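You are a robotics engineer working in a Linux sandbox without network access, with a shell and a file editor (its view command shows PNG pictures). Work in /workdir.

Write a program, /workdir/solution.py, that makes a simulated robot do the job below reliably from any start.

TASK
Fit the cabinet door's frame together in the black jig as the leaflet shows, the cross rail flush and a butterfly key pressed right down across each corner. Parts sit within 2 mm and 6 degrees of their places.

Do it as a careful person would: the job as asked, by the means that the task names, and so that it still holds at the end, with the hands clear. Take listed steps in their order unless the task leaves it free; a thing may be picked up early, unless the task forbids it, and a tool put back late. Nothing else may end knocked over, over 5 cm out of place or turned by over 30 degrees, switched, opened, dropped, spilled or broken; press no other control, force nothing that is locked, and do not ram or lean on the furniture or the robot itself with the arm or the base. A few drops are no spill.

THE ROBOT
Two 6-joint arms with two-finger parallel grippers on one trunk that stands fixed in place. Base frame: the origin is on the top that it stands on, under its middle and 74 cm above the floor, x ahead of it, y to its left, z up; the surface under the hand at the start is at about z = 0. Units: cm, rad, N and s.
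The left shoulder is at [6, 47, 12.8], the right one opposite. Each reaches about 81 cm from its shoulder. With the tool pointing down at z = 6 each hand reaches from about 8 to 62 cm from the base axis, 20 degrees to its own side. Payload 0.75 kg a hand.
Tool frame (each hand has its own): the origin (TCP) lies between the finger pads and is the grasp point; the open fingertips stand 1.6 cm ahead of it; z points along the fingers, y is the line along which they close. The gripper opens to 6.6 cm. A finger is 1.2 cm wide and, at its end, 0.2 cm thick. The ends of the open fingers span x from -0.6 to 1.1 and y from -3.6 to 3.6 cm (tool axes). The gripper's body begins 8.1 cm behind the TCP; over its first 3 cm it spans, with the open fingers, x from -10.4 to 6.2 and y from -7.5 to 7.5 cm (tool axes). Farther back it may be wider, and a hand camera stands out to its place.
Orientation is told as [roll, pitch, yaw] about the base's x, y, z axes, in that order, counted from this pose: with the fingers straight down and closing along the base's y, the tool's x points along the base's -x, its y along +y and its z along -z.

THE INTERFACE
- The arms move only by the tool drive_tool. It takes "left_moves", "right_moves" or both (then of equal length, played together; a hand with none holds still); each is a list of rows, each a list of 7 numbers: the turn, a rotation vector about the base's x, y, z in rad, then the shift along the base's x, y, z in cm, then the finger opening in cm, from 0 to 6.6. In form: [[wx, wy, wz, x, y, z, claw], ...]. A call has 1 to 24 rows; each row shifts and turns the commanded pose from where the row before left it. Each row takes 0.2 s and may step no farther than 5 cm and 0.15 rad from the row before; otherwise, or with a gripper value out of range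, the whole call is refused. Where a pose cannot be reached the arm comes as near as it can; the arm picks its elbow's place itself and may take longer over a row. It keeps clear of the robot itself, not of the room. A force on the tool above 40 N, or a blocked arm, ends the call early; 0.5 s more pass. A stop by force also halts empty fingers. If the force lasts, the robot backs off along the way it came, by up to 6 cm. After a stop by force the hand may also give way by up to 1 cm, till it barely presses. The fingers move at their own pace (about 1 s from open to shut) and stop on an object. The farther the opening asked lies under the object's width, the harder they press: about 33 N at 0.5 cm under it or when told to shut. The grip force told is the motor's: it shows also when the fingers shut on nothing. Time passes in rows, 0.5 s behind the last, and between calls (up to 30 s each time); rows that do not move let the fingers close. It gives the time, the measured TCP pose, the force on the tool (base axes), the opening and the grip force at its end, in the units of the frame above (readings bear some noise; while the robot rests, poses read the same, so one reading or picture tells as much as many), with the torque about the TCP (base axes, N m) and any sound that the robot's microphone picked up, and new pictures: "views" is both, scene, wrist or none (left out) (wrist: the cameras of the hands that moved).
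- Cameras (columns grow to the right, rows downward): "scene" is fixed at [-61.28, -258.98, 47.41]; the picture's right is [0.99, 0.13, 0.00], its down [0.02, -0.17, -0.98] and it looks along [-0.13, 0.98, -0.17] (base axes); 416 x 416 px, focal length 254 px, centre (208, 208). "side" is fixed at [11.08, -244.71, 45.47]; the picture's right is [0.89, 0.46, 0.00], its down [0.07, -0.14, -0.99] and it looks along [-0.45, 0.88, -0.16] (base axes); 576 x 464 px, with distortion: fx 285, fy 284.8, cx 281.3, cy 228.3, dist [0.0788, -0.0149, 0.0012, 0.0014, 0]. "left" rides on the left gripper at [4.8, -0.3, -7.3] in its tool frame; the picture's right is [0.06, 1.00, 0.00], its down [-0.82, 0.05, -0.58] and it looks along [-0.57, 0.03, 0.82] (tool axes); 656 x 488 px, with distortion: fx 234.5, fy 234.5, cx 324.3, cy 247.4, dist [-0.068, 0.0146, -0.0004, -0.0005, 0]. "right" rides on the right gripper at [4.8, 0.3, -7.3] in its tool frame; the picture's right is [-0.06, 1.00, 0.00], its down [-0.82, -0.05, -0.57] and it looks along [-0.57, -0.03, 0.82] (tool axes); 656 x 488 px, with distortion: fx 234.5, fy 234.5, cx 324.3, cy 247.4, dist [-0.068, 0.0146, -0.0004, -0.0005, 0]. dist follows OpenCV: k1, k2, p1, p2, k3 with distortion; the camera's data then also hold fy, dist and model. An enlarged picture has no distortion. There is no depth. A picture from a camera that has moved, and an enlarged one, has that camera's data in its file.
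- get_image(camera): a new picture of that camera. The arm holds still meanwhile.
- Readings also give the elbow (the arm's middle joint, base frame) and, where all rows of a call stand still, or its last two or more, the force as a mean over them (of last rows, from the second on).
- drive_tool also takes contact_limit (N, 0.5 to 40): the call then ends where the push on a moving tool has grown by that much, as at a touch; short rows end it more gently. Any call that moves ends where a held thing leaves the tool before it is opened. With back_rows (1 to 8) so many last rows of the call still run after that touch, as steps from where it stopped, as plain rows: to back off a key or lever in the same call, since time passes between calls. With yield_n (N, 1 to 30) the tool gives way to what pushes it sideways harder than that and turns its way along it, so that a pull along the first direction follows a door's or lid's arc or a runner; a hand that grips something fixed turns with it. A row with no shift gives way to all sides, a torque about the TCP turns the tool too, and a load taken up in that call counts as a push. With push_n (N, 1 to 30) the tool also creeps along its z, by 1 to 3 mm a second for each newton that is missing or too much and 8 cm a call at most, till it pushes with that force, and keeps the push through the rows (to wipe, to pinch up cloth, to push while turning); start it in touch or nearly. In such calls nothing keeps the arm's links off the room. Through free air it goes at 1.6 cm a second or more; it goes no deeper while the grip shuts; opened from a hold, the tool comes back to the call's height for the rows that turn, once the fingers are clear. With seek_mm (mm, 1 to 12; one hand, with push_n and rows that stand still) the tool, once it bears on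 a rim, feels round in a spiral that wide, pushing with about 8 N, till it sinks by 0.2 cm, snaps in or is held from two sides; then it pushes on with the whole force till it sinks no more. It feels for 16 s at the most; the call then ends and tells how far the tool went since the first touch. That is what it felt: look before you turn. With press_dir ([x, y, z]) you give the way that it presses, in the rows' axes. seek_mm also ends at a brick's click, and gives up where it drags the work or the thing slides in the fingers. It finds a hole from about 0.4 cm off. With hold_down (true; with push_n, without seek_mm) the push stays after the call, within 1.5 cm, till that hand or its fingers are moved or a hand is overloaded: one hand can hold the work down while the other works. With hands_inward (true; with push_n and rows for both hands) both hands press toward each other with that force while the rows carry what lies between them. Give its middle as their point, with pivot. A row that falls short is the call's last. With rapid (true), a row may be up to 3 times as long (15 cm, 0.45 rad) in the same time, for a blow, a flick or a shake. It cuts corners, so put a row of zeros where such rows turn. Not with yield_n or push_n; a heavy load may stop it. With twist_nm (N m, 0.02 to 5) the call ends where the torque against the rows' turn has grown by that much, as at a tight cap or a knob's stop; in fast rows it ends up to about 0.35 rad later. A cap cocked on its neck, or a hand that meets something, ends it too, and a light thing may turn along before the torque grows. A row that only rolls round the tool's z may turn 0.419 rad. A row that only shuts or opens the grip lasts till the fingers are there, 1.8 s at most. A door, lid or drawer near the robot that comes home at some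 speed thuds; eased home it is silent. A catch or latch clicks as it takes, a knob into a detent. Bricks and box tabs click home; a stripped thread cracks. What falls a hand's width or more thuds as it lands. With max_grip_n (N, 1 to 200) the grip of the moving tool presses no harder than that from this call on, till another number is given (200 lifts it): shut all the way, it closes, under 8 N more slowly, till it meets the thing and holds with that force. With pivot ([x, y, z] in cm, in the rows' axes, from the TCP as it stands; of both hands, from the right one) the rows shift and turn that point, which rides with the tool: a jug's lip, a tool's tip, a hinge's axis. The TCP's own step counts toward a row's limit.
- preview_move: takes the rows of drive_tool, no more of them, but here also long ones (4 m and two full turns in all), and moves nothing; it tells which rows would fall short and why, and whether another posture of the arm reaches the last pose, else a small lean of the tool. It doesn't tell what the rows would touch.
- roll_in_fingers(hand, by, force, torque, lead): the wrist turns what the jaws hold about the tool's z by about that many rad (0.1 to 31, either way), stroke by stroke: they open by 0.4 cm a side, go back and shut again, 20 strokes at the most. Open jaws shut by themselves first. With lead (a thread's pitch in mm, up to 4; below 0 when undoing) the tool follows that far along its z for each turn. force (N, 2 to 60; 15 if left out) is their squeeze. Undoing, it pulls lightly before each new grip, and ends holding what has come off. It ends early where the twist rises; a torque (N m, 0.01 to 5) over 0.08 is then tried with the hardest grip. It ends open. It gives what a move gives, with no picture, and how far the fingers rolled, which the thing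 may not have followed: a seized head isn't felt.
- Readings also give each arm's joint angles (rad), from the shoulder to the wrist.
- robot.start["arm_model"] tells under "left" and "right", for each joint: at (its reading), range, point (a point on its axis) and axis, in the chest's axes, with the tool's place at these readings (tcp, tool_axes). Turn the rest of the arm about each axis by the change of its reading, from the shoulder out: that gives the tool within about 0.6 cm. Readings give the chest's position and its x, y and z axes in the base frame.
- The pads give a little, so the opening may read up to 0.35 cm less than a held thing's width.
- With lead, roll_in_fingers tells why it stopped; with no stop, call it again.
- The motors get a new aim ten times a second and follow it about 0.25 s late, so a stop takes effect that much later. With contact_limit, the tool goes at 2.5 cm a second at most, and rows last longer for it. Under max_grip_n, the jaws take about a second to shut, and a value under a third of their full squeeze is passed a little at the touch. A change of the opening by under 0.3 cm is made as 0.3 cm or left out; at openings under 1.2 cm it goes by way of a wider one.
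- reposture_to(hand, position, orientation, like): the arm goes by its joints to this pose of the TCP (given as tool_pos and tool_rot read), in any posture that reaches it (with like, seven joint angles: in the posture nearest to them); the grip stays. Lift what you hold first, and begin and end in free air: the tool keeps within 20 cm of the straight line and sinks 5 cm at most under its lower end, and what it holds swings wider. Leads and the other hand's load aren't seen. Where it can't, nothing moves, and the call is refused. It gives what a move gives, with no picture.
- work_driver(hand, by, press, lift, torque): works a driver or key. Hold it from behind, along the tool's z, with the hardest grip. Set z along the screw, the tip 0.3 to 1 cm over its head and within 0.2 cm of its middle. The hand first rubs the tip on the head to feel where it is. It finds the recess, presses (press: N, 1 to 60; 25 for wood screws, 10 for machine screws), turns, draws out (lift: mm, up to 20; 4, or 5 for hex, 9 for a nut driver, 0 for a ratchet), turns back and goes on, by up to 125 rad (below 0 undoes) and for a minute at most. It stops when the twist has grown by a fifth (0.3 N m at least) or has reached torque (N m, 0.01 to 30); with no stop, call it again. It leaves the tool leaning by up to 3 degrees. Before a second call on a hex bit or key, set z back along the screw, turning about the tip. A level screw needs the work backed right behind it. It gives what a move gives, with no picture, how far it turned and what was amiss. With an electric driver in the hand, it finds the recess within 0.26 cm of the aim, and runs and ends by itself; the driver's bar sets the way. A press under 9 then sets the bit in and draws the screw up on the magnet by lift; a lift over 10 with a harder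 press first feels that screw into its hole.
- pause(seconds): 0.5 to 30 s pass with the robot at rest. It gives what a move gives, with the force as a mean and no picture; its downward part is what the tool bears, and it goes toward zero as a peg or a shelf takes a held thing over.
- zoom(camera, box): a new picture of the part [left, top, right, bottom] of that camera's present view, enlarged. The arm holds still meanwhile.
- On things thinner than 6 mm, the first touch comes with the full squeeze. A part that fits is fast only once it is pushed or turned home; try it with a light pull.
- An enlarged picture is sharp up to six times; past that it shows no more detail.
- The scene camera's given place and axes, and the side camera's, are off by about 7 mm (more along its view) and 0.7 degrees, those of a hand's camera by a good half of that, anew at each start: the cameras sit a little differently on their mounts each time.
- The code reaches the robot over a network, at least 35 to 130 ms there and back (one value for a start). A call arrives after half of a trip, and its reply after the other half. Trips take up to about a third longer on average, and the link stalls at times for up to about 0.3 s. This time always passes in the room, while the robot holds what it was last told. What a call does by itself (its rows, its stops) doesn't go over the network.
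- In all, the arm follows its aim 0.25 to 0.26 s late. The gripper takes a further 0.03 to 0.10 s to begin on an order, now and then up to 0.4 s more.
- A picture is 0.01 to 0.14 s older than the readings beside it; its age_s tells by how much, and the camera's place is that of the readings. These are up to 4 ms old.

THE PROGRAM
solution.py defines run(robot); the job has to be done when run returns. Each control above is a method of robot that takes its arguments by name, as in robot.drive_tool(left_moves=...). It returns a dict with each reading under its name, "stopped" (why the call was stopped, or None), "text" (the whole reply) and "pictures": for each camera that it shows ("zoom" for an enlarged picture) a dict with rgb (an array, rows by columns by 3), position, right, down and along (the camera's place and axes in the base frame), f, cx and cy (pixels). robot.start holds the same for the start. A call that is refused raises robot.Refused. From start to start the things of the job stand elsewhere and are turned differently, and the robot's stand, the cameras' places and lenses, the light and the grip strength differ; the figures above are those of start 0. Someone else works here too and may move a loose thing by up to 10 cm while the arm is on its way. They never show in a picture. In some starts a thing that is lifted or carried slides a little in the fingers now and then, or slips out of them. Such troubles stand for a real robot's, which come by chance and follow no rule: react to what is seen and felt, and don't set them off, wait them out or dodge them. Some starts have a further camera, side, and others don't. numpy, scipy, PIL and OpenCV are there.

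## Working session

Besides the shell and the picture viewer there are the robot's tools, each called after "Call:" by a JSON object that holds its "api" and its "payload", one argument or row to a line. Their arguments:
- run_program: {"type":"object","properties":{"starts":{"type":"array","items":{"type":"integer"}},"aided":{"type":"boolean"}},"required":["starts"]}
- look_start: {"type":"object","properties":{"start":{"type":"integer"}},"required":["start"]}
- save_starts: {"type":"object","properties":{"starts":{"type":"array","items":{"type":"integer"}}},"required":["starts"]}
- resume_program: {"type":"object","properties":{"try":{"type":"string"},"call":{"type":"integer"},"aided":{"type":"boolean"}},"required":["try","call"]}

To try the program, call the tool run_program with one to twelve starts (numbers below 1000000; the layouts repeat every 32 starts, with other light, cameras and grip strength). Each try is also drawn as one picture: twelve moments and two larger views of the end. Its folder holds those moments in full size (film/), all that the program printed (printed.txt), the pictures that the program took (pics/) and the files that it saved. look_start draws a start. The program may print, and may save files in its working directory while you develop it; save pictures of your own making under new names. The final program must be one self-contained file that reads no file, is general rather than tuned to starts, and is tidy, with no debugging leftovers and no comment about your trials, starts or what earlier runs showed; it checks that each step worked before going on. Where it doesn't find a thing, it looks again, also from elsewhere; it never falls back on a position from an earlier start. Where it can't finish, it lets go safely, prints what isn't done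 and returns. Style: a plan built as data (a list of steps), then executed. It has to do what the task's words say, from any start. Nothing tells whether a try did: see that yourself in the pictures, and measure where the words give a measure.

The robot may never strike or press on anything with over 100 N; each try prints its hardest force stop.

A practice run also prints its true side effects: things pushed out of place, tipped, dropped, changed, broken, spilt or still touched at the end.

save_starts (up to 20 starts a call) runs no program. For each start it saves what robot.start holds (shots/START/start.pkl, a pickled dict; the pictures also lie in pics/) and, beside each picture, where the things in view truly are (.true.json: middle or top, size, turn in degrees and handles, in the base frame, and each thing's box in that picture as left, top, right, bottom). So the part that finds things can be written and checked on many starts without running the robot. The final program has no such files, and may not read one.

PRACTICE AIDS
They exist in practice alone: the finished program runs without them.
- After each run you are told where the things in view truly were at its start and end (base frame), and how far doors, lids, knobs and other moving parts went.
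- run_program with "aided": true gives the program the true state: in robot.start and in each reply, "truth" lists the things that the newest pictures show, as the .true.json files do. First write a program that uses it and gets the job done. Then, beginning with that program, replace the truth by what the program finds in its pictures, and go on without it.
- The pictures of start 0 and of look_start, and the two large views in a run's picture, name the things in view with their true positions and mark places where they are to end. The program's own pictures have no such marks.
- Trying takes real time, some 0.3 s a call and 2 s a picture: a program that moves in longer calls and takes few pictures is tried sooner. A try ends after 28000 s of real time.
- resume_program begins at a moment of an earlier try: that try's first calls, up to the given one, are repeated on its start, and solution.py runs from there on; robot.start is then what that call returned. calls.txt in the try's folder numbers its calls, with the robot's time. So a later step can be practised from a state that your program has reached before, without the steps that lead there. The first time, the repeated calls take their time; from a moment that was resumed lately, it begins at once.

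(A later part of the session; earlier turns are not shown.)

```bash
cd /workdir && ls && wc -l src/* && cat build.sh && md5sum tmp/final_068.py && cat src/d_job.py
```

```text
build.sh
dev
long.txt
pics
runs
shots
solution.py
src
start0
tmp
  304 src/a_geometry.py
  188 src/b_finding.py
  161 src/b_vision.py
  331 src/c_arm.py
  347 src/d_job.py
  118 src/debug.py
  337 src/e_fitting.py
   52 src/f_plan.py
 1838 total
#!/bin/sh
# build.sh [final | MAIN]
cat src/a_geometry.py src/b_vision.py src/b_finding.py src/c_arm.py src/d_job.py src/e_fitting.py src/f_plan.py > solution.py
if [ "$1" != final ]; then cat $1 src/debug.py >> solution.py; fi
python -c "import solution"
6e5c193d32c3766c72506310e5eb61ad  tmp/final_068.py


# ------------------------------------------------------------------------------------- the bench

# The room that the robot keeps its arms out of, in the base frame: around its post and shoulders.
ROBOT_BLOCKS = [block(box((-13, 4), (-8, 8), (0, 100)))] + [
    upright(circle(radius) + (6, y), 0, height)
    for y in (47, -47) for radius, height in ((12.2, 9), (10.8, 24))]
# Where the left hand looks at the table, in the base frame; the right hand mirrors it.
SURVEY_SPOTS = [(49, 8), (29, 8), (10, 12), (10, 28), (29, 33), (49, 33), (49, 60), (29, 60),
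                (10, 66)]
OPEN_HAND = hand_points(OPEN)
JIG_FLOOR = box([0], (0, 5, -5), [0])  # spots where a part can change hands
BACK = pose((0, 0, -7))  # a hand's retreat from a part that the other one holds
HOVER = 4.2  # of the lowest point of hand or load, while the camera measures


@dataclass(eq=False)
class Slot:
    name: str
    kind: Kind
    frame: np.ndarray
    sits_in: tuple = ()  # the slots whose parts hold it, if the jig doesn't

    @property
    def places(self):
        return [self.frame @ level(0, 0, 0, turn) for turn in self.kind.turns]

    def has(self, part, proud=0.0):
        """Whether a part is in this place, as far as a camera can tell, or that much above it."""
        errors = part.points - apply(np.array(self.places), part.kind.shape.points)
        errors[..., 2] -= np.clip(errors[..., 2], -0.2, proud)
        worst = np.maximum(norm(errors[..., :2], axis=2), abs(errors[..., 2])).max(1)
        return part.kind is self.kind and worst.min() < 0.32


def key_slot(name, rail, side):
    """The key across the corner at which a rail and a side meet."""
    x, y = np.sign((rail.frame + side.frame)[:2, 3]) * (np.array([DOOR_X, DOOR_Y]) / 2 - KEY_INSET)
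    return Slot(name, KEY, level(x, y, POCKET_FLOOR, -np.sign(x * y) * np.pi / 4), (rail, side))


FAR_RAIL = Slot("far rail", RAIL, level(7.5, 0, 0, np.pi / 2))
NEAR_RAIL = Slot("near rail", RAIL, level(-7.5, 0, 0, -np.pi / 2))
LEFT_SIDE = Slot("left side", SIDE, level(0, 11, 0, np.pi))
RIGHT_SIDE = Slot("right side", SIDE, level(0, -11, 0, 0))
SLOTS = [
    FAR_RAIL, NEAR_RAIL, LEFT_SIDE, RIGHT_SIDE,
    Slot("cross rail", CROSS, level(0, 0, 0, 0), (FAR_RAIL, NEAR_RAIL)),
    key_slot("far left key", FAR_RAIL, LEFT_SIDE),
    key_slot("near left key", NEAR_RAIL, LEFT_SIDE),
    key_slot("far right key", FAR_RAIL, RIGHT_SIDE),
    key_slot("near right key", NEAR_RAIL, RIGHT_SIDE),
]


@dataclass
class Move:
    cost: float
    part: Part
    arm: Arm
    grip: Grip
    grasp: np.ndarray  # the tool's pose in the part's frame
    goal: np.ndarray


def hovering(frame):
    return raised(frame, max(HOVER - frame[2, 3], 0))


def grasps_of(kind, grip):
    """Poses of the tool in a part's frame."""
    leans = np.arange(-kind.most_lean, kind.most_lean + 0.01, 0.15)
    spot, flip, lean = np.array(box(kind.grip_spots, (0, np.pi), leans)).T
    tips = pose(np.c_[spot, 0 * spot, kind.grip_height + 0.55 * abs(np.sin(lean))],
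                np.outer(grip.yaw + flip, UP))
    return tips @ pose(turn=np.outer(lean, (0, 1, 0))) @ DOWN @ pose(-TIP)


def meetings(giver, give, taker, take):
    """Poses of a part, in front of the robot, at which two arms reach their grasps on it with the
    hands in a V; those that leave the joints the most play come first."""
    across, up = unit(give[:3, 2] - take[:3, 2]), -unit(give[:3, 2] + take[:3, 2])
    vee = pose((give + take)[:3, 3] / 2, rotvec(np.c_[np.cross(across, up), across, up]))
    x, z, roll, pitch, yaw = np.array(box((28, 36), (22, 30), *[(0, 0.4, -0.4)] * 3)).T
    places = pose(np.c_[x, 0 * x, z], np.c_[roll, pitch, yaw])
    frames = giver.origin @ places @ level(0, 0, 0, np.pi * (giver.side == "left")) @ inv(vee)
    play = np.min([arm.solve(frames @ grasp @ back)[1] for back in (np.eye(4), BACK)
                   for arm, grasp in ((giver, give), (taker, take))], axis=0)
    return frames[np.argsort(-play)[:np.sum(play > AMPLE_PLAY)]]


class Bench:
    """The arms, and what is known of the things on the table."""

    def __init__(self, robot):
        self.arms = [Arm(robot, side) for side in ("left", "right")]
        self.working = list(self.arms)  # those that aren't parked; the last has any load
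        self.fixed, self.tall, self.loose, self.fitted = [], {}, [], {}
        self.handled, self.surveys = None, 0

    def part_blocks(self, but=None):
        return blocks_of(part for part in (*self.loose, *self.fitted.values()) if part is not but)

    def obstacles(self, arm, but=None):
        return [*placed_blocks(ROBOT_BLOCKS, arm.origin), *self.fixed, *self.part_blocks(but)]

    # Getting about

    def travel(self, arm, goal, load=None):
        """Take a hand to a pose, with the other arm out of the way. load is in the tool's frame."""
        for other in [other for other in self.working if other is not arm]:
            self.park(other)
        self.working = [arm]
        self.go(arm, goal, load)

    def go(self, arm, goal, load=None):
        """Go directly, or else by way of the arm's resting pose."""
        points = np.vstack([OPEN_HAND, *([load.points[::6]] if load else [])])
        other = self.arms[arm is self.arms[0]]
        obstacles = self.obstacles(arm) + placed_blocks(hand_blocks(other.width), other.tool())
        for stops in ([arm.tool(), goal], [arm.tool(), arm.rest, goal]):
            paths = [arm.route(start, end, points, obstacles, 4 if load else 9)
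                     for start, end in zip(stops, stops[1:])]
            if all(path is not None for path in paths):
                return arm.follow(np.vstack(paths))
        raise NoWay(f"the {arm.side} arm finds no way")

    def park(self, arm):
        self.go(arm, arm.rest)
        self.working = [other for other in self.working if other is not arm]

    def look_at(self, arm, target, distance, turn=(0, 0, 0), slant=0):
        goals = arm.viewpoints(np.array(target, float), distance, turn, slant)
        gaps = gap_to(self.obstacles(arm), apply(goals, OPEN_HAND)).min(1)
        for goal in goals[gaps > 1.5][:5]:
            with contextlib.suppress(NoWay):
                self.travel(arm, goal)
                return arm.look()
        raise NoWay(f"the {arm.side} arm finds no place to look from")

    # Getting to know the table

    def find_jig(self):
        arm = self.arms[0]
        for y in (0, -22, 22):
            target = np.array([32, y, 2.3])
            for _ in range(3):
                score, jig = spot_jig(self.look_at(arm, target, 30), target)
                if score < 0.42:
                    break
                if norm(jig[:2, 3] - target[:2]) < 10:
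                    for each in self.arms:
                        each.base = inv(jig)
                    self.fixed = FURNITURE
                    return
                target[:2] = jig[:2, 3]
        raise Trouble("the jig is not to be seen")

    def calibrate(self, arm):
        for distance, turn in ((29, (0, 0, 0)), (22, (-0.25, 0, 0.7)), (24, (0, 0, 1.5)),
                               (16, (0, 0, 0)), (22, (0.25, 0, -0.7)), (24, (0, 0, -1.5))):
            view = self.look_at(arm, (-1, 0, 1), distance, turn)
            guess = np.eye(4) if arm.sightings else spot_jig(view, JIG.height * UP)[1]
            seen = fit(JIG, guess, [view], (3, 3, 3, 0.1, 0.1, 0.1),
                       (2.5, 1.8, 1.2, 0.8, 0.5, 0.3, 0.2, 0.1))
            if seen.score > 0.5:
                arm.learn(view, seen)
        if len(arm.sightings) < 4:
            raise Trouble(f"the {arm.side} hand's camera does not make out the jig")

    def pair_of_views(self, arm, target, distance, yaw):
        """A steep view and a slanting one. Where they show the jig, it recalibrates the arm."""
        views = []
        for slant in (0, 0.8):
            views.append(self.look_at(arm, target, distance, (0, 0, yaw), slant))
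            seen = fit(JIG, np.eye(4), views[-1:], (0.3, 0.3, 0.3, 0.01, 0.01, 0.01),
                       (0.8, 0.5, 0.3, 0.2, 0.1), self.part_blocks())
            if seen.score > 0.6 and seen.count > 100:
                arm.learn(views[-1], seen)
        return views

    def survey(self):
        """Find the loose parts, each time from other angles."""
        views, yaw = [], (0, 0.6, -0.6)[self.surveys % 3]
        self.surveys += 1
        for arm in self.arms:
            if len(arm.sightings) < 4:
                self.calibrate(arm)
            for x, y in SURVEY_SPOTS:
                target = apply(arm.origin, (x, y * np.sign(arm.pivots[1, 1]), 0))[0]
                turn = (0, 0.3, 0) if x < 15 else (0, 0, yaw)
                with contextlib.suppress(NoWay):
                    views.append(self.look_at(arm, target, 31, turn))
        corners = apply(self.arms[0].origin, box((-4, 70), (-78, 60), [0]))
        top = TopView(views, corners.min(0), corners.max(0))
        self.tall.update(top.tall_things())
        self.fixed = list(itertools.chain(FURNITURE, *self.tall.values()))
        former, self.loose = self.loose, []
        self.note(top.flat_parts([OVER_JIG, *self.fixed]))
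        for part in former:
            lost = self.lacks(part.kind) and gap_to(self.part_blocks(), part.frame[:3, 3]) > 0.7
            if part is not self.handled and (lost or tilt_of(part.frame) > 0.7):
                self.search(part.kind, part.frame[:3, 3], yaw)
        if self.handled:
            self.search(self.handled.kind, self.handled.frame[:3, 3], yaw)
        for kind in filter(self.lacks, KINDS):
            self.search(kind, np.zeros(3), yaw + 0.3)

    def search(self, kind, spot, yaw):
        """Look closely around a spot, for parts that lie tilted or on top of something."""
        arm = min(self.arms, key=lambda arm: norm(arm.shoulder - spot))
        known = [*self.fitted.values(), *(part for part in self.loose if part.kind is not kind)]
        with contextlib.suppress(NoWay):
            views = self.pair_of_views(arm, (spot[0] - 2, spot[1], 1), 24, yaw)
            found = list(TopView(views[:1], spot - 24, spot + 24).fallen_parts(kind, views, known))
            for slot in SLOTS:
                near = norm(slot.frame[:3, 3] - spot) < 18
                if near and slot.kind is kind and slot not in self.fitted:
                    found += self.entered(kind, slot.frame, views)
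            self.note([*known, *sorted(found, key=lambda part: -part.seen.evidence)])

    def entered(self, kind, place, views):
        """The part, if any, that the views show in a place or part of the way in."""
        screens = JIG.blocks + blocks_of(self.fitted.values())
        parts = []
        for start in raised(place, np.array([0, 0.5, 1])):
            seen = fit(kind.shape, start, views, (0.2, 0.2, 0.3, 0.1, 0.1, 0.03),
                       (0.4, 0.3, 0.2, 0.1), screens)
            off = untwist(inv(place) @ seen.frame)
            clear = seen.score > (0.6 if kind.shape.dim else 0.72) and seen.count > 40
            if clear and norm(off[:2]) < 0.45 and off[2] > -0.35:
                parts.append(Part(kind, seen.frame, seen))
        return sorted(parts, key=lambda part: part.seen.score)[-1:]

    def note(self, found):
        """Take in parts, in place of any that they overlap, and keep the surest of each kind."""
        parts = distinct([*self.fitted.values(), *found, *self.loose])
        parts = sorted((part for part in parts if part not in self.fitted.values()),
                       key=lambda part: -part.seen.score)
        self.loose = [part for kind in KINDS
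                      for part in [part for part in parts if part.kind is kind][:self.wanted(kind)]]

    def wanted(self, kind):
        return kind.count - sum(slot.kind is kind for slot in self.fitted)

    def lacks(self, kind):
        return sum(part.kind is kind for part in self.loose) < self.wanted(kind)

    # Choosing

    def grasp_costs(self, arm, grasps, frame, opening, but=None):
        """What speaks against each grasp of a part that lies at frame; infinite if it can't be."""
        tools = raised(frame @ grasps, np.array([[0], [HOVER - frame[2, 3]]]))
        play, things = arm.solve(tools)[1].min(0), [*self.fixed, *self.part_blocks(but)]
        gap = gap_to(flattened(things, 5), apply(tools, hand_points(opening))).min((0, 2))
        room = gap_to(placed_blocks(ROBOT_BLOCKS, arm.origin), apply(tools, OPEN_HAND)).min((0, 2))
        costs = (4 * tilt_of(tools[0] @ DOWN) ** 2 + 0.1 * abs((grasps @ pose(TIP))[:, 0, 3])
                 + 10 * np.maximum(0.22 - play, 0) + 3 * np.maximum(0.7 - gap, 0)
                 + 8 * np.maximum(0.3 - room, 0))
        for mishap in arm.mishaps:
            distance = norm(step_between(tools[0], mishap) / (4, 4, 8, 0.3, 0.3, 0.3), axis=1)
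            costs += 2 * np.exp(-distance)
        return np.where((play > AMPLE_PLAY) & (gap > 0.2) & (room > -2.5), costs, np.inf)

    def costs_at(self, kind, frame, but=None):
        """The costs of grasps by arm, grip and grasp."""
        return np.array([[self.grasp_costs(arm, grasps_of(kind, grip), frame, grip.span + 1.2, but)
                          + grip.cost for grip in kind.grips] for arm in self.arms])

    def choose(self, slot):
        """The next move towards filling a slot: into it, or else to a spot within better reach.
        A part that lies on something else goes first."""
        kind = slot.kind
        parts = [part for part in self.loose if part.kind is kind]
        if not parts:
            raise Trouble(f"no {kind.name} is to be seen")
        for part in parts:
            if kind is KEY and tilt_of(part.frame) > 0.7:  # either of its faces may serve as top
                part.frame = min(part.frame, part.frame @ pose(UP * kind.shape.height) @ DOWN,
                                 key=lambda frame: self.costs_at(kind, frame, part).min())
        taking = np.array([self.costs_at(kind, part.frame, part)
                           - 20 * (part.frame[2, 3] > TABLE_Z + 0.4) for part in parts])
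        goals = slot.places
        nearest = min(parts, key=lambda part: norm((part.frame - slot.frame)[:3, 3]))
        laying = [self.costs_at(kind, raised(goal, kind.home[0] - 0.1), nearest) for goal in goals]
        overhead = abs(grasps_of(kind, kind.grips[0])[:, 2, 0] - 0.45) < 0.2
        for costs in laying:
            costs[:, 0] += 2 * overhead * (kind is KEY)  # the camera would see no flank to go by
            costs[:, 1:] = np.inf
        fitting, shoulders = np.min(laying, axis=0), [arm.shoulder for arm in self.arms]
        for frame in itertools.islice(self.free_spots(kind, shoulders, JIG_FLOOR), 150):
            if (taking + np.min(laying, axis=0)).min() <= taking.min() + fitting.min() + 1.5:
                break
            costs = self.costs_at(kind, frame)
            goals.append(frame)
            laying.append(costs + 1 + (costs + fitting).min())
        costs = np.array([taking + costs for costs in laying])
        for index in np.argsort(costs, axis=None)[:min(np.isfinite(costs).sum(), 30)]:
            goal, part, arm, grip, grasp = np.unravel_index(index, costs.shape)
            move = Move(costs.flat[index], parts[part], self.arms[arm], kind.grips[grip],
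                        grasps_of(kind, kind.grips[grip])[grasp], goals[goal])
            if self.has_route(move):
                return move
        raise Trouble(f"no hand can take the {kind.name} to its place")

    def has_route(self, move):
        points = np.vstack([OPEN_HAND, Part(move.part.kind, inv(move.grasp)).points[::6]])
        ends = [hovering(frame) @ move.grasp for frame in (move.part.frame, move.goal)]
        return move.arm.route(*ends, points, self.obstacles(move.arm, move.part), 4) is not None

    def choose_handover(self, part):
        """How to pass on a rolled part: the giver's move, the taker, and its upright grasp."""
        kind, pairs = part.kind, []
        grip = Grip(0, THICKNESS if part.roll % 2 else kind.grips[0].span, LOOSELY)
        gives = tumbled((-part.roll * np.pi / 2, 0, 0)) @ grasps_of(kind, grip)
        takes = grasps_of(kind, kind.grips[0])
        splay = np.arccos(np.clip(gives[:, :3, 2] @ takes[:, :3, 2].T, -1, 1))
        for giver, taker in itertools.permutations(self.arms):
            spots = itertools.islice(self.free_spots(kind, [taker.shoulder, np.zeros(3)]), 24)
            laying = np.min([self.grasp_costs(taker, takes, spot, OPEN) for spot in spots], axis=0)
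            taking = self.grasp_costs(giver, gives, part.frame, grip.span + 1.2, part)
            costs = taking[:, None] + laying + 4 * abs(splay - np.pi / 2)
            pairs += [(costs[i, j], giver, taker, gives[i], takes[j])
                      for i, j in np.argwhere(np.isfinite(costs) & (splay < 2.5))]
        hand, fingers = hand_blocks(grip.span + 2), hand_points(kind.grips[0].span)
        pairs = (pair for pair in sorted(pairs, key=lambda pair: pair[0])
                 if gap_to(hand, apply(inv(pair[3]) @ pair[4], [*fingers, *OPEN_HAND])).min() > 1.2)
        for cost, giver, taker, give, take in itertools.islice(pairs, 200):
            for meeting in meetings(giver, give, taker, take)[:3]:
                move = Move(cost, part, giver, grip, give, meeting)
                if self.has_route(move):
                    return move, taker, take
        raise Trouble(f"the hands cannot turn the {kind.name} over")

    def free_spots(self, kind, near, also=()):
        """Poses in which a part can lie clear, on the table or at the spots also, in the order of
        their distance from the farthest of the points near."""
        arm = self.arms[0]
        obstacles = flattened(self.obstacles(arm), 20)
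        table = apply(arm.origin, box(np.arange(15, 51, 5), np.arange(-55, 56, 5), [0]))
        spots = [*((x, y, TABLE_Z) for x, y, _ in table if abs(y) < 42), *also]
        for spot in sorted(spots, key=lambda spot: norm(np.subtract(spot, near), axis=1).max()):
            for yaw in np.arange(4 * (3 - len(kind.turns))) * np.pi / 4:
                frame = level(*spot, yaw)
                if gap_to(obstacles, Part(kind, raised(frame, 0.1)).points).min() > 1:
                    yield frame
```

```bash
cd /workdir && cat src/e_fitting.py
```

```text
# -------------------------------------------------------------------------------------- fitting

FLUSH = 0.2  # by how much a pressed part may stand above its place


class Joiner(Bench):
    """Takes the parts to their places."""

    def __init__(self, robot):
        super().__init__(robot)
        self.load, self.grip = None, None  # the part that is held, in the tool's frame, and how
        self.stuck = set()

    # Picking up

    def locate(self, arm, part):
        """Measure a loose part from close by. It must not fit much better shifted lengthwise."""
        views, screens = [arm.look()], [*JIG.blocks, *self.part_blocks(part)]
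        spread, radii = (1, 1, 0.3, 0.02, 0.02, 0.1), (1.2, 0.8, 0.5, 0.3, 0.2, 0.2)
        far, *shifted = (fit(part.kind.shape, start, views, spread, radii, screens)
                         for start in part.frame @ pose(box((0, 2.2, -2.2, 4.4, -4.4), [0], [0])))
        near = fit(part.kind.shape, part.frame, views, spread, radii[2:], screens)
        seen = near if near.score > far.score + 0.05 else far
        if seen.score < max([0.58] + [other.score - 0.15 for other in shifted if other.count > 40]):
            raise Trouble(f"the {part.kind.name} is no longer where it was")
        part.frame = seen.frame

    def holds(self, arm, grip=None):
        return arm.opening == 0 and abs(arm.width - (grip or self.grip).span + 0.1) < 0.3

    def take(self, move):
        arm, part, kind = move.arm, move.part, move.part.kind
        held, clear = inv(move.grasp), kind.shape.height + 0.5 - kind.grip_height
        arm.opening, self.handled = move.grip.span + 1.4, None
        self.travel(arm, raised(part.frame, clear + 3) @ inv(held))
        self.locate(arm, part)
        arm.close_in(raised(part.frame, clear), held)
        arm.lower(raised(part.frame, clear), held, 0.3, 3)
        self.locate(arm, part)
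        arm.lower(raised(part.frame, clear), held, 0.3, 3)
        arm.lower(part.frame, held, 0.15, 3)
        self.handled, self.grip = part, move.grip
        arm.grip(0)
        if not self.holds(arm):
            arm.grip(move.grip.span + 1.4)
            raise Trouble(f"the fingers have missed the {kind.name}")
        self.loose.remove(part)
        self.load = Part(kind, held)
        arm.lift(max(HOVER - part.frame[2, 3], 3))
        self.measure_load(arm)

    # Measuring

    def measure_load(self, arm, also=()):
        """Find how the load sits in the fingers. Gives the views, which show the points also."""
        kind, views = self.load.kind, [arm.look()]
        if not self.holds(arm):
            raise Trouble(f"the {kind.name} has slipped out")
        start, margin = views[0].tool @ self.load.frame, 0.25
        if kind is KEY:
            around = apply(start, box((-2, 2), (-1.4, 1.4), (-0.8, 2.2)))
            views.append(arm.zoom(views[0], np.vstack([around, *also])))
            margin = -0.1  # its ends, right at the pads, tell how far off it is
        seen = fit(kind.shape, start, views[-1:], self.grip.slack, (0.12, 0.1, 0.07), margin=margin)
        swivel = np.r_[0, 0, 0, 0.15 * abs(self.load.frame[1, :3])]  # between the pads
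        for turns, slack, lead in (([0], self.grip.slack, 0.04),
                                   ([0, 0.3, -0.3], self.grip.slack + swivel, 0.15)):
            turned = views[0].tool @ pose(turn=box([0], turns, [0])) @ self.load.frame
            slid = [fit(kind.shape, raised(frame, -way), views[-1:], slack,
                        (0.5, 0.3, 0.2, 0.1, 0.07), margin=margin)
                    for frame in turned for way in (0, 0.5, -0.7)]
            seen = max((other for other in slid
                        if other.score > seen.score + lead and other.evidence > seen.evidence),
                       key=lambda other: other.score, default=seen)
        if seen.score < 0.5:
            raise Trouble(f"the {kind.name} has shifted in the fingers")
        self.load.frame = inv(views[0].tool) @ seen.frame
        return views

    def gauge(self, arm, slot, goal):
        """Measure the load and its place from one pose of the camera. Gives that place."""
        views = self.measure_load(arm, apply(goal, box((-2.5, 2.5), (-2.5, 2.5), [1.2])))
        own = Part(self.load.kind, views[0].tool @ self.load.frame).blocks
        jig = fit(JIG, np.eye(4), views[:1], (0.12, 0.12, 0.12, 0.004, 0.004, 0.004),
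                  (0.5, 0.3, 0.2, 0.1), own + self.part_blocks()).frame
        if not slot.sits_in:
            return jig @ goal
        ends = apply(goal, np.outer((1, -1), (slot.kind.shape.points[:, 0].max(), 0, 0)))
        for holder in slot.sits_in:
            part = self.fitted[holder]
            seen = fit(part.kind.shape, jig @ part.frame, views,
                       (0.1, 0.1, 0.05, 0.003, 0.003, 0.005), (0.3, 0.2, 0.15, 0.08),
                       own + JIG.blocks + self.part_blocks(part))
            end = norm(apply(inv(holder.frame), ends)[:, :2] * (1, 0.5), axis=1).argmin()
            ends[end] = apply(seen.frame @ inv(holder.frame), ends[end])[0]
        along = ends[0] - ends[1]
        return level(*ends.mean(0), np.arctan2(along[1], along[0]))

    # Putting down

    def settle(self, arm, place, approach, guided, home):
        """Lower the load to its place, wiggling it where it catches. Tells whether it has come to
        bear within home of it."""
        kind, held = self.load.kind, self.load.frame
        lever = 0.7 * kind.shape.points[:, 0].max()
        stations = [place @ pose((0, y, z)) for y, z in approach]
        arm.close_in(stations[0], held)
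        for station in stations:
            arm.lower(station, held, 0.08 if station is stations[-1] else 0.15, lever)
        arm.pushed, wiggles, stalls = min(arm.pushed, 0.2), 0, 0
        for _ in range(40):
            miss = arm.miss(place, held)
            low = -miss[2] < np.interp(wiggles, (2, 8), home)
            if low and (arm.pushed > 0.3 or arm.push > 4):
                return True
            free = place[:2, :2][:, -miss[2] > guided]  # the directions that are left to the arm
            for step in (miss, arm.trim):
                step[:2], step[5] = free @ free.T @ step[:2], step[5] * free.any()
            if low or arm.push < 3.5:
                arm.creep(miss, max(0.25, 2 * arm.give))
            elif stalls < 12:
                way = yaw_of(place) + kind.tight_way + 1.2 * (wiggles - wiggles // 3)
                wiggle = np.array([np.cos(way), np.sin(way), 0, 0, 0, 0])
                if wiggles % 3 == 2:
                    wiggle = np.array([0, 0, 0, 0, 0, 1 / max(lever, 4)])
                wiggle *= min(0.25 + 0.04 * stalls, 0.6)
                arm.creep(miss, 1.2 * arm.give * (arm.push < 10), wiggle)
                wiggles += 1
                stalls += arm.miss(place, held)[2] < miss[2] + 0.15
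            else:
                break
        return False

    def carry_to(self, arm, goal):
        self.travel(arm, hovering(goal) @ inv(self.load.frame), self.load)

    def let_go(self, arm):
        """Open the fingers and draw them up."""
        arm.relax()
        self.handled.frame = arm.tool() @ self.load.frame
        arm.grip(self.grip.span + 1.2)
        self.load = None
        arm.lift(3.5)

    def set_down(self, arm, goal):
        self.carry_to(arm, goal)
        self.measure_load(arm)
        self.settle(arm, goal, ((0, 0.8),), (0.15, 0.15), (0.3, 0.6))
        self.let_go(arm)
        part = self.handled
        part.frame = level(*part.frame[:2, 3], goal[2, 3], yaw_of(part.frame))
        self.loose.append(part)

    def seat(self, arm, slot, goal):
        kind = slot.kind
        for _ in range(4):
            self.carry_to(arm, goal)
            place = self.gauge(arm, slot, goal)
            if self.settle(arm, place, kind.approach, kind.guided, kind.home):
                self.let_go(arm)
                return place
            arm.lift(2.5)
        raise Trouble(f"the {slot.name} does not go in")

    def press(self, arm, kind, place, grasp):
        """Press the part under the hand right down with the fingertips, towards its higher end.
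        While it catches on a rim, they drag it to and fro."""
        entered = self.entered(kind, place, [arm.look()])
        if not entered:
            raise Trouble(f"the {kind.name} has not stayed in")
        lie = inv(place) @ entered[0].frame
        slope = np.clip(lie[0, 0] * lie[2, 0] / 0.05, -1, 1)
        place = place @ pose((1.5 * max(kind.grip_spots) * slope, 0, 0))
        tool, opening = place @ grasp, kind.grips[0].span / 2 + 0.1
        tips = apply(tool, np.vstack([finger_corners(opening, side)[:4] for side in (1, -1)]))
        contact = np.average(tips, axis=0, weights=np.exp((tips[:, 2].min() - tips[:, 2]) / 0.03))
        tool[:3, 3] += place[:3, 3] + UP * kind.shape.height - contact
        held, over = inv(tool) @ place, raised(place, kind.proud + 0.2)
        arm.grip(opening)
        arm.close_in(over, held)
        arm.lower(over, held, 0.2, 1)
        ways = list(yaw_of(place) + np.pi / 2 + np.arange(8) * np.pi / 3)
        for _ in range(22):
            miss = arm.miss(place, held)
            if arm.push > 6 and -miss[2] > 0.45 and ways:
                way = ways.pop(0)
                wiggle = 0.5 * np.array([np.cos(way), np.sin(way), 0, 0, 0, 0])
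                arm.creep(0 * miss, arm.give * (arm.push < 10), wiggle)
            elif arm.push < 18:
                arm.creep(miss * (arm.push < 6), np.clip(5 * arm.give, 0.3, 0.7))
        arm.lift(3)

    # Turning over

    def turn_over(self, part):
        """Pass a part that lies on a wrong face to the other hand, which lays it down upright."""
        move, taker, grasp = self.choose_handover(part)
        giver, grip = move.arm, part.kind.grips[0]
        self.take(move)
        self.carry_to(giver, move.goal)
        self.measure_load(giver)
        part.frame, taker.opening = giver.tool() @ self.load.frame, OPEN
        self.loose.append(part)
        self.go(taker, part.frame @ grasp @ BACK)
        self.working = [taker, giver]
        try:
            for short in (3.5, 0):
                self.locate(taker, part)
                taker.slide(part.frame @ grasp @ pose((0, 0, -short)))
            taker.grip(0)
            if not self.holds(taker, grip):
                raise Trouble(f"the {taker.side} hand has missed the {part.kind.name}")
            self.working.reverse()
            self.load.frame, self.grip = inv(taker.tool()) @ part.frame, grip
        finally:
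            empty = self.working[0]
            empty.grip(min(empty.width + 2, OPEN))
            empty.slide(empty.tool() @ BACK)
            self.park(empty)
            self.loose.remove(part)
        self.measure_load(taker)
        self.put_away(taker)
        self.search(part.kind, part.frame[:3, 3], 0)

    # Checking

    def inspect(self, arm, slots):
        """Measure the fitted parts anew, those of slots at least. Strike out any not in place."""
        arm.opening, confirmed = OPEN, set()
        for yaw in (0, 0.7, -0.7):
            middle = np.mean([slot.frame[:3, 3] for slot in slots], axis=0)
            views = self.pair_of_views(arm, middle / 2 + (-3, 0, 1), 21, yaw)
            shown = [slot for slot, part in self.fitted.items() if all(
                view.shows(part.points).mean() > 0.5 for view in views)]
            confirmed |= {slot for slot in shown if self.confirm(slot, views)}
            slots = [slot for slot in self.fitted if slot in {*slots, *shown} - confirmed]
            if not slots:
                return
        for slot in slots:
            self.handled = self.fitted.pop(slot)
        raise Trouble(f"the {slots[-1].name} is not in its place")

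    def confirm(self, slot, views):
        """Whether the views show a slot's part in place, right down and the right way up."""
        part, kind = self.fitted[slot], slot.kind
        spread, screens = (0.2, 0.2, 0.4, 0.04, 0.04, 0.02), [*JIG.blocks, *self.part_blocks(part)]
        near, far = (fit(kind.shape, part.frame, views, spread, radii, screens)
                     for radii in ((0.3, 0.2, 0.1), (1.2, 0.8, 0.5, 0.3, 0.2, 0.1)))
        seen, floor = far if far.score > near.score + 0.05 else near, slot.frame[2, 3]
        if seen.score < 0.6 or not slot.has(Part(kind, seen.frame)):
            return False
        if kind.proud and seen.frame[2, 3] > floor + FLUSH:
            return False
        if kind is not KEY:
            start = raised(part.frame @ tumbled((0, np.pi, 0)), THICKNESS / 2)
            upturned = fit(kind.shape, start, views, spread, (0.5, 0.3, 0.2, 0.1), screens)
            if upturned.evidence > seen.evidence and upturned.frame[2, 3] > floor + 2.5:
                return False
        part.frame = level(*seen.frame[:2, 3], floor, yaw_of(seen.frame))
        return True

    # Steps

    def install(self, slot):
        for part in [part for part in self.loose if part.roll and part.kind is not KEY]:
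            self.turn_over(part)
        for part in self.loose:
            if slot.has(part, 0 if slot in self.stuck else slot.kind.proud):
                return self.finish(slot, part)
        self.stuck.discard(slot)
        for _ in range(3):
            move = self.choose(slot)
            self.take(move)
            if slot.has(Part(slot.kind, move.goal)):
                place = self.seat(move.arm, slot, move.goal)
                if slot.kind.proud:
                    self.press(move.arm, slot.kind, place, move.grasp)
                self.fitted[slot] = Part(slot.kind, move.goal)
                return self.inspect(move.arm, [slot])
            self.set_down(move.arm, move.goal)
        raise Trouble(f"the {slot.kind.name} stays out of reach")

    def finish(self, slot, part):
        """Go on with a part that is found to have entered its place. Should that not take it
        home, it counts as stuck and is taken out the next time."""
        self.stuck.add(slot)
        self.handled = part
        grasps, over = grasps_of(part.kind, part.kind.grips[0]), raised(slot.frame, THICKNESS)
        costs = np.array([self.grasp_costs(arm, grasps, over, 2) for arm in self.arms])
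        hand, grasp = np.unravel_index(costs.argmin(), costs.shape)
        arm = self.arms[hand]
        if part.kind.proud:
            self.travel(arm, hovering(slot.frame) @ grasps[grasp])
            self.press(arm, part.kind, slot.frame, grasps[grasp])
        self.loose.remove(part)
        self.fitted[slot] = Part(part.kind, slot.frame)
        self.inspect(arm, [slot])

    def check_all(self):
        self.inspect(self.working[0], list(self.fitted))

    def free_hands(self):
        """Lay down what is held, open the fingers and raise them."""
        for arm in self.working:
            arm.mishaps.append(arm.tool())
            arm.take_command()
            if self.load and arm is self.working[-1]:
                self.handled.frame = arm.tool() @ self.load.frame
                entered = any(slot.has(self.handled, slot.kind.proud) for slot in SLOTS)
                if self.holds(arm) and not entered:
                    with contextlib.suppress(Trouble):
                        self.put_away(arm)
                self.load = None
            arm.grip(max(arm.opening, min(arm.width + 1.2, OPEN)))
            arm.lift(np.clip(10 - arm.tool()[2, 3], 0, 6))
            arm.opening = OPEN

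    def put_away(self, arm):
        """Lay the load on a free spot of the table, or failing that on whatever is under it."""
        part, grasps = self.handled, inv(self.load.frame)[None]
        arm.lift(2)
        spots = self.free_spots(part.kind, [part.frame[:3, 3], arm.shoulder])
        for most, frame in itertools.product((4, 12), spots):
            if self.grasp_costs(arm, grasps, raised(frame, 1), self.grip.span + 1.2)[0] < most:
                with contextlib.suppress(NoWay):
                    self.carry_to(arm, frame)
                    break
        for _ in range(60):
            if arm.push < 6:
                arm.creep(np.zeros(6), 0.4)
        self.let_go(arm)

    def clear_hands(self):
        """End with one arm at rest and the other hand high above the frame."""
        self.look_at(self.working[0], (-1, 0, 1), 29)
```

```bash
cd /workdir && cat src/f_plan.py; cat tmp/main_1018.py; cat tmp/ed.py
```

```text
# ----------------------------------------------------------------------------------------- plan

@dataclass(eq=False)
class Step:
    name: str
    action: object  # a method of Joiner
    slot: Slot = None


FREE_HANDS = Step("free the hands", Joiner.free_hands)
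SURVEY = Step("look over the table", Joiner.survey)
CLEAR_HANDS = Step("take the hands clear", Joiner.clear_hands)
PLAN = [
    FREE_HANDS,
    Step("find the jig", Joiner.find_jig),
    SURVEY,
    *(Step(f"fit the {slot.name}", Joiner.install, slot) for slot in SLOTS),
    Step("check the whole frame", Joiner.check_all),
    CLEAR_HANDS,
]
MOST_SETBACKS = 6  # in any one step


def run(robot):
    """Work through the plan. After a setback, free the hands, look again and carry on."""
    joiner, done, setbacks = Joiner(robot), set(), dict.fromkeys(PLAN, 0)
    troubles = Trouble, robot.Refused, ValueError  # the last where a measurement has no solution

    def to_do():
        return [step for step in PLAN if step not in done and step.slot not in joiner.fitted]

    while to_do() and setbacks[to_do()[0]] < MOST_SETBACKS:
        step = to_do()[0]
        try:
            if step.slot:
                step.action(joiner, step.slot)
            else:
                step.action(joiner)
                done.add(step)
        except troubles as trouble:
            print(f"Setback in '{step.name}': {trouble}")
            setbacks[step] += 1
            done -= {FREE_HANDS, SURVEY}
    if not to_do():
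        print("The frame is fitted together.")
        return
    print("Not done:", "; ".join(step.name for step in to_do() if step not in (FREE_HANDS, SURVEY)))
    for step in (FREE_HANDS, CLEAR_HANDS):
        with contextlib.suppress(*troubles):
            step.action(joiner)
_plain = run
def run(robot):
    j = restore(robot, '070_start1018', 628); j = j[0] if isinstance(j, tuple) else j; real = Joiner
    for a in j.arms: a.robot = robot; a.read(robot.start)
    j.working = list(j.arms); j.handled = j.loose.pop(); j.load = None; j.arms[1].opening = 0
    j.handled.frame = level(*apply(j.arms[1].origin, (10.4, -34.9, 2))[0], 0)
    j.surveys = 2
    def once(r): globals()['Joiner'] = real; return j
    globals()['Joiner'] = once; del PLAN[1]; _plain(robot)
def edit(p, *pairs):
    s=open(p).read()
    for a,b in pairs:
        assert s.count(a)==1,(p,a,s.count(a))
        s=s.replace(a,b)
    open(p,'w').write(s)
def between(p, start, end, new):
    s=open(p).read(); i=s.index(start); j=s.index(end,i) if end else len(s)
    open(p,'w').write(s[:i]+new+s[j:])
```

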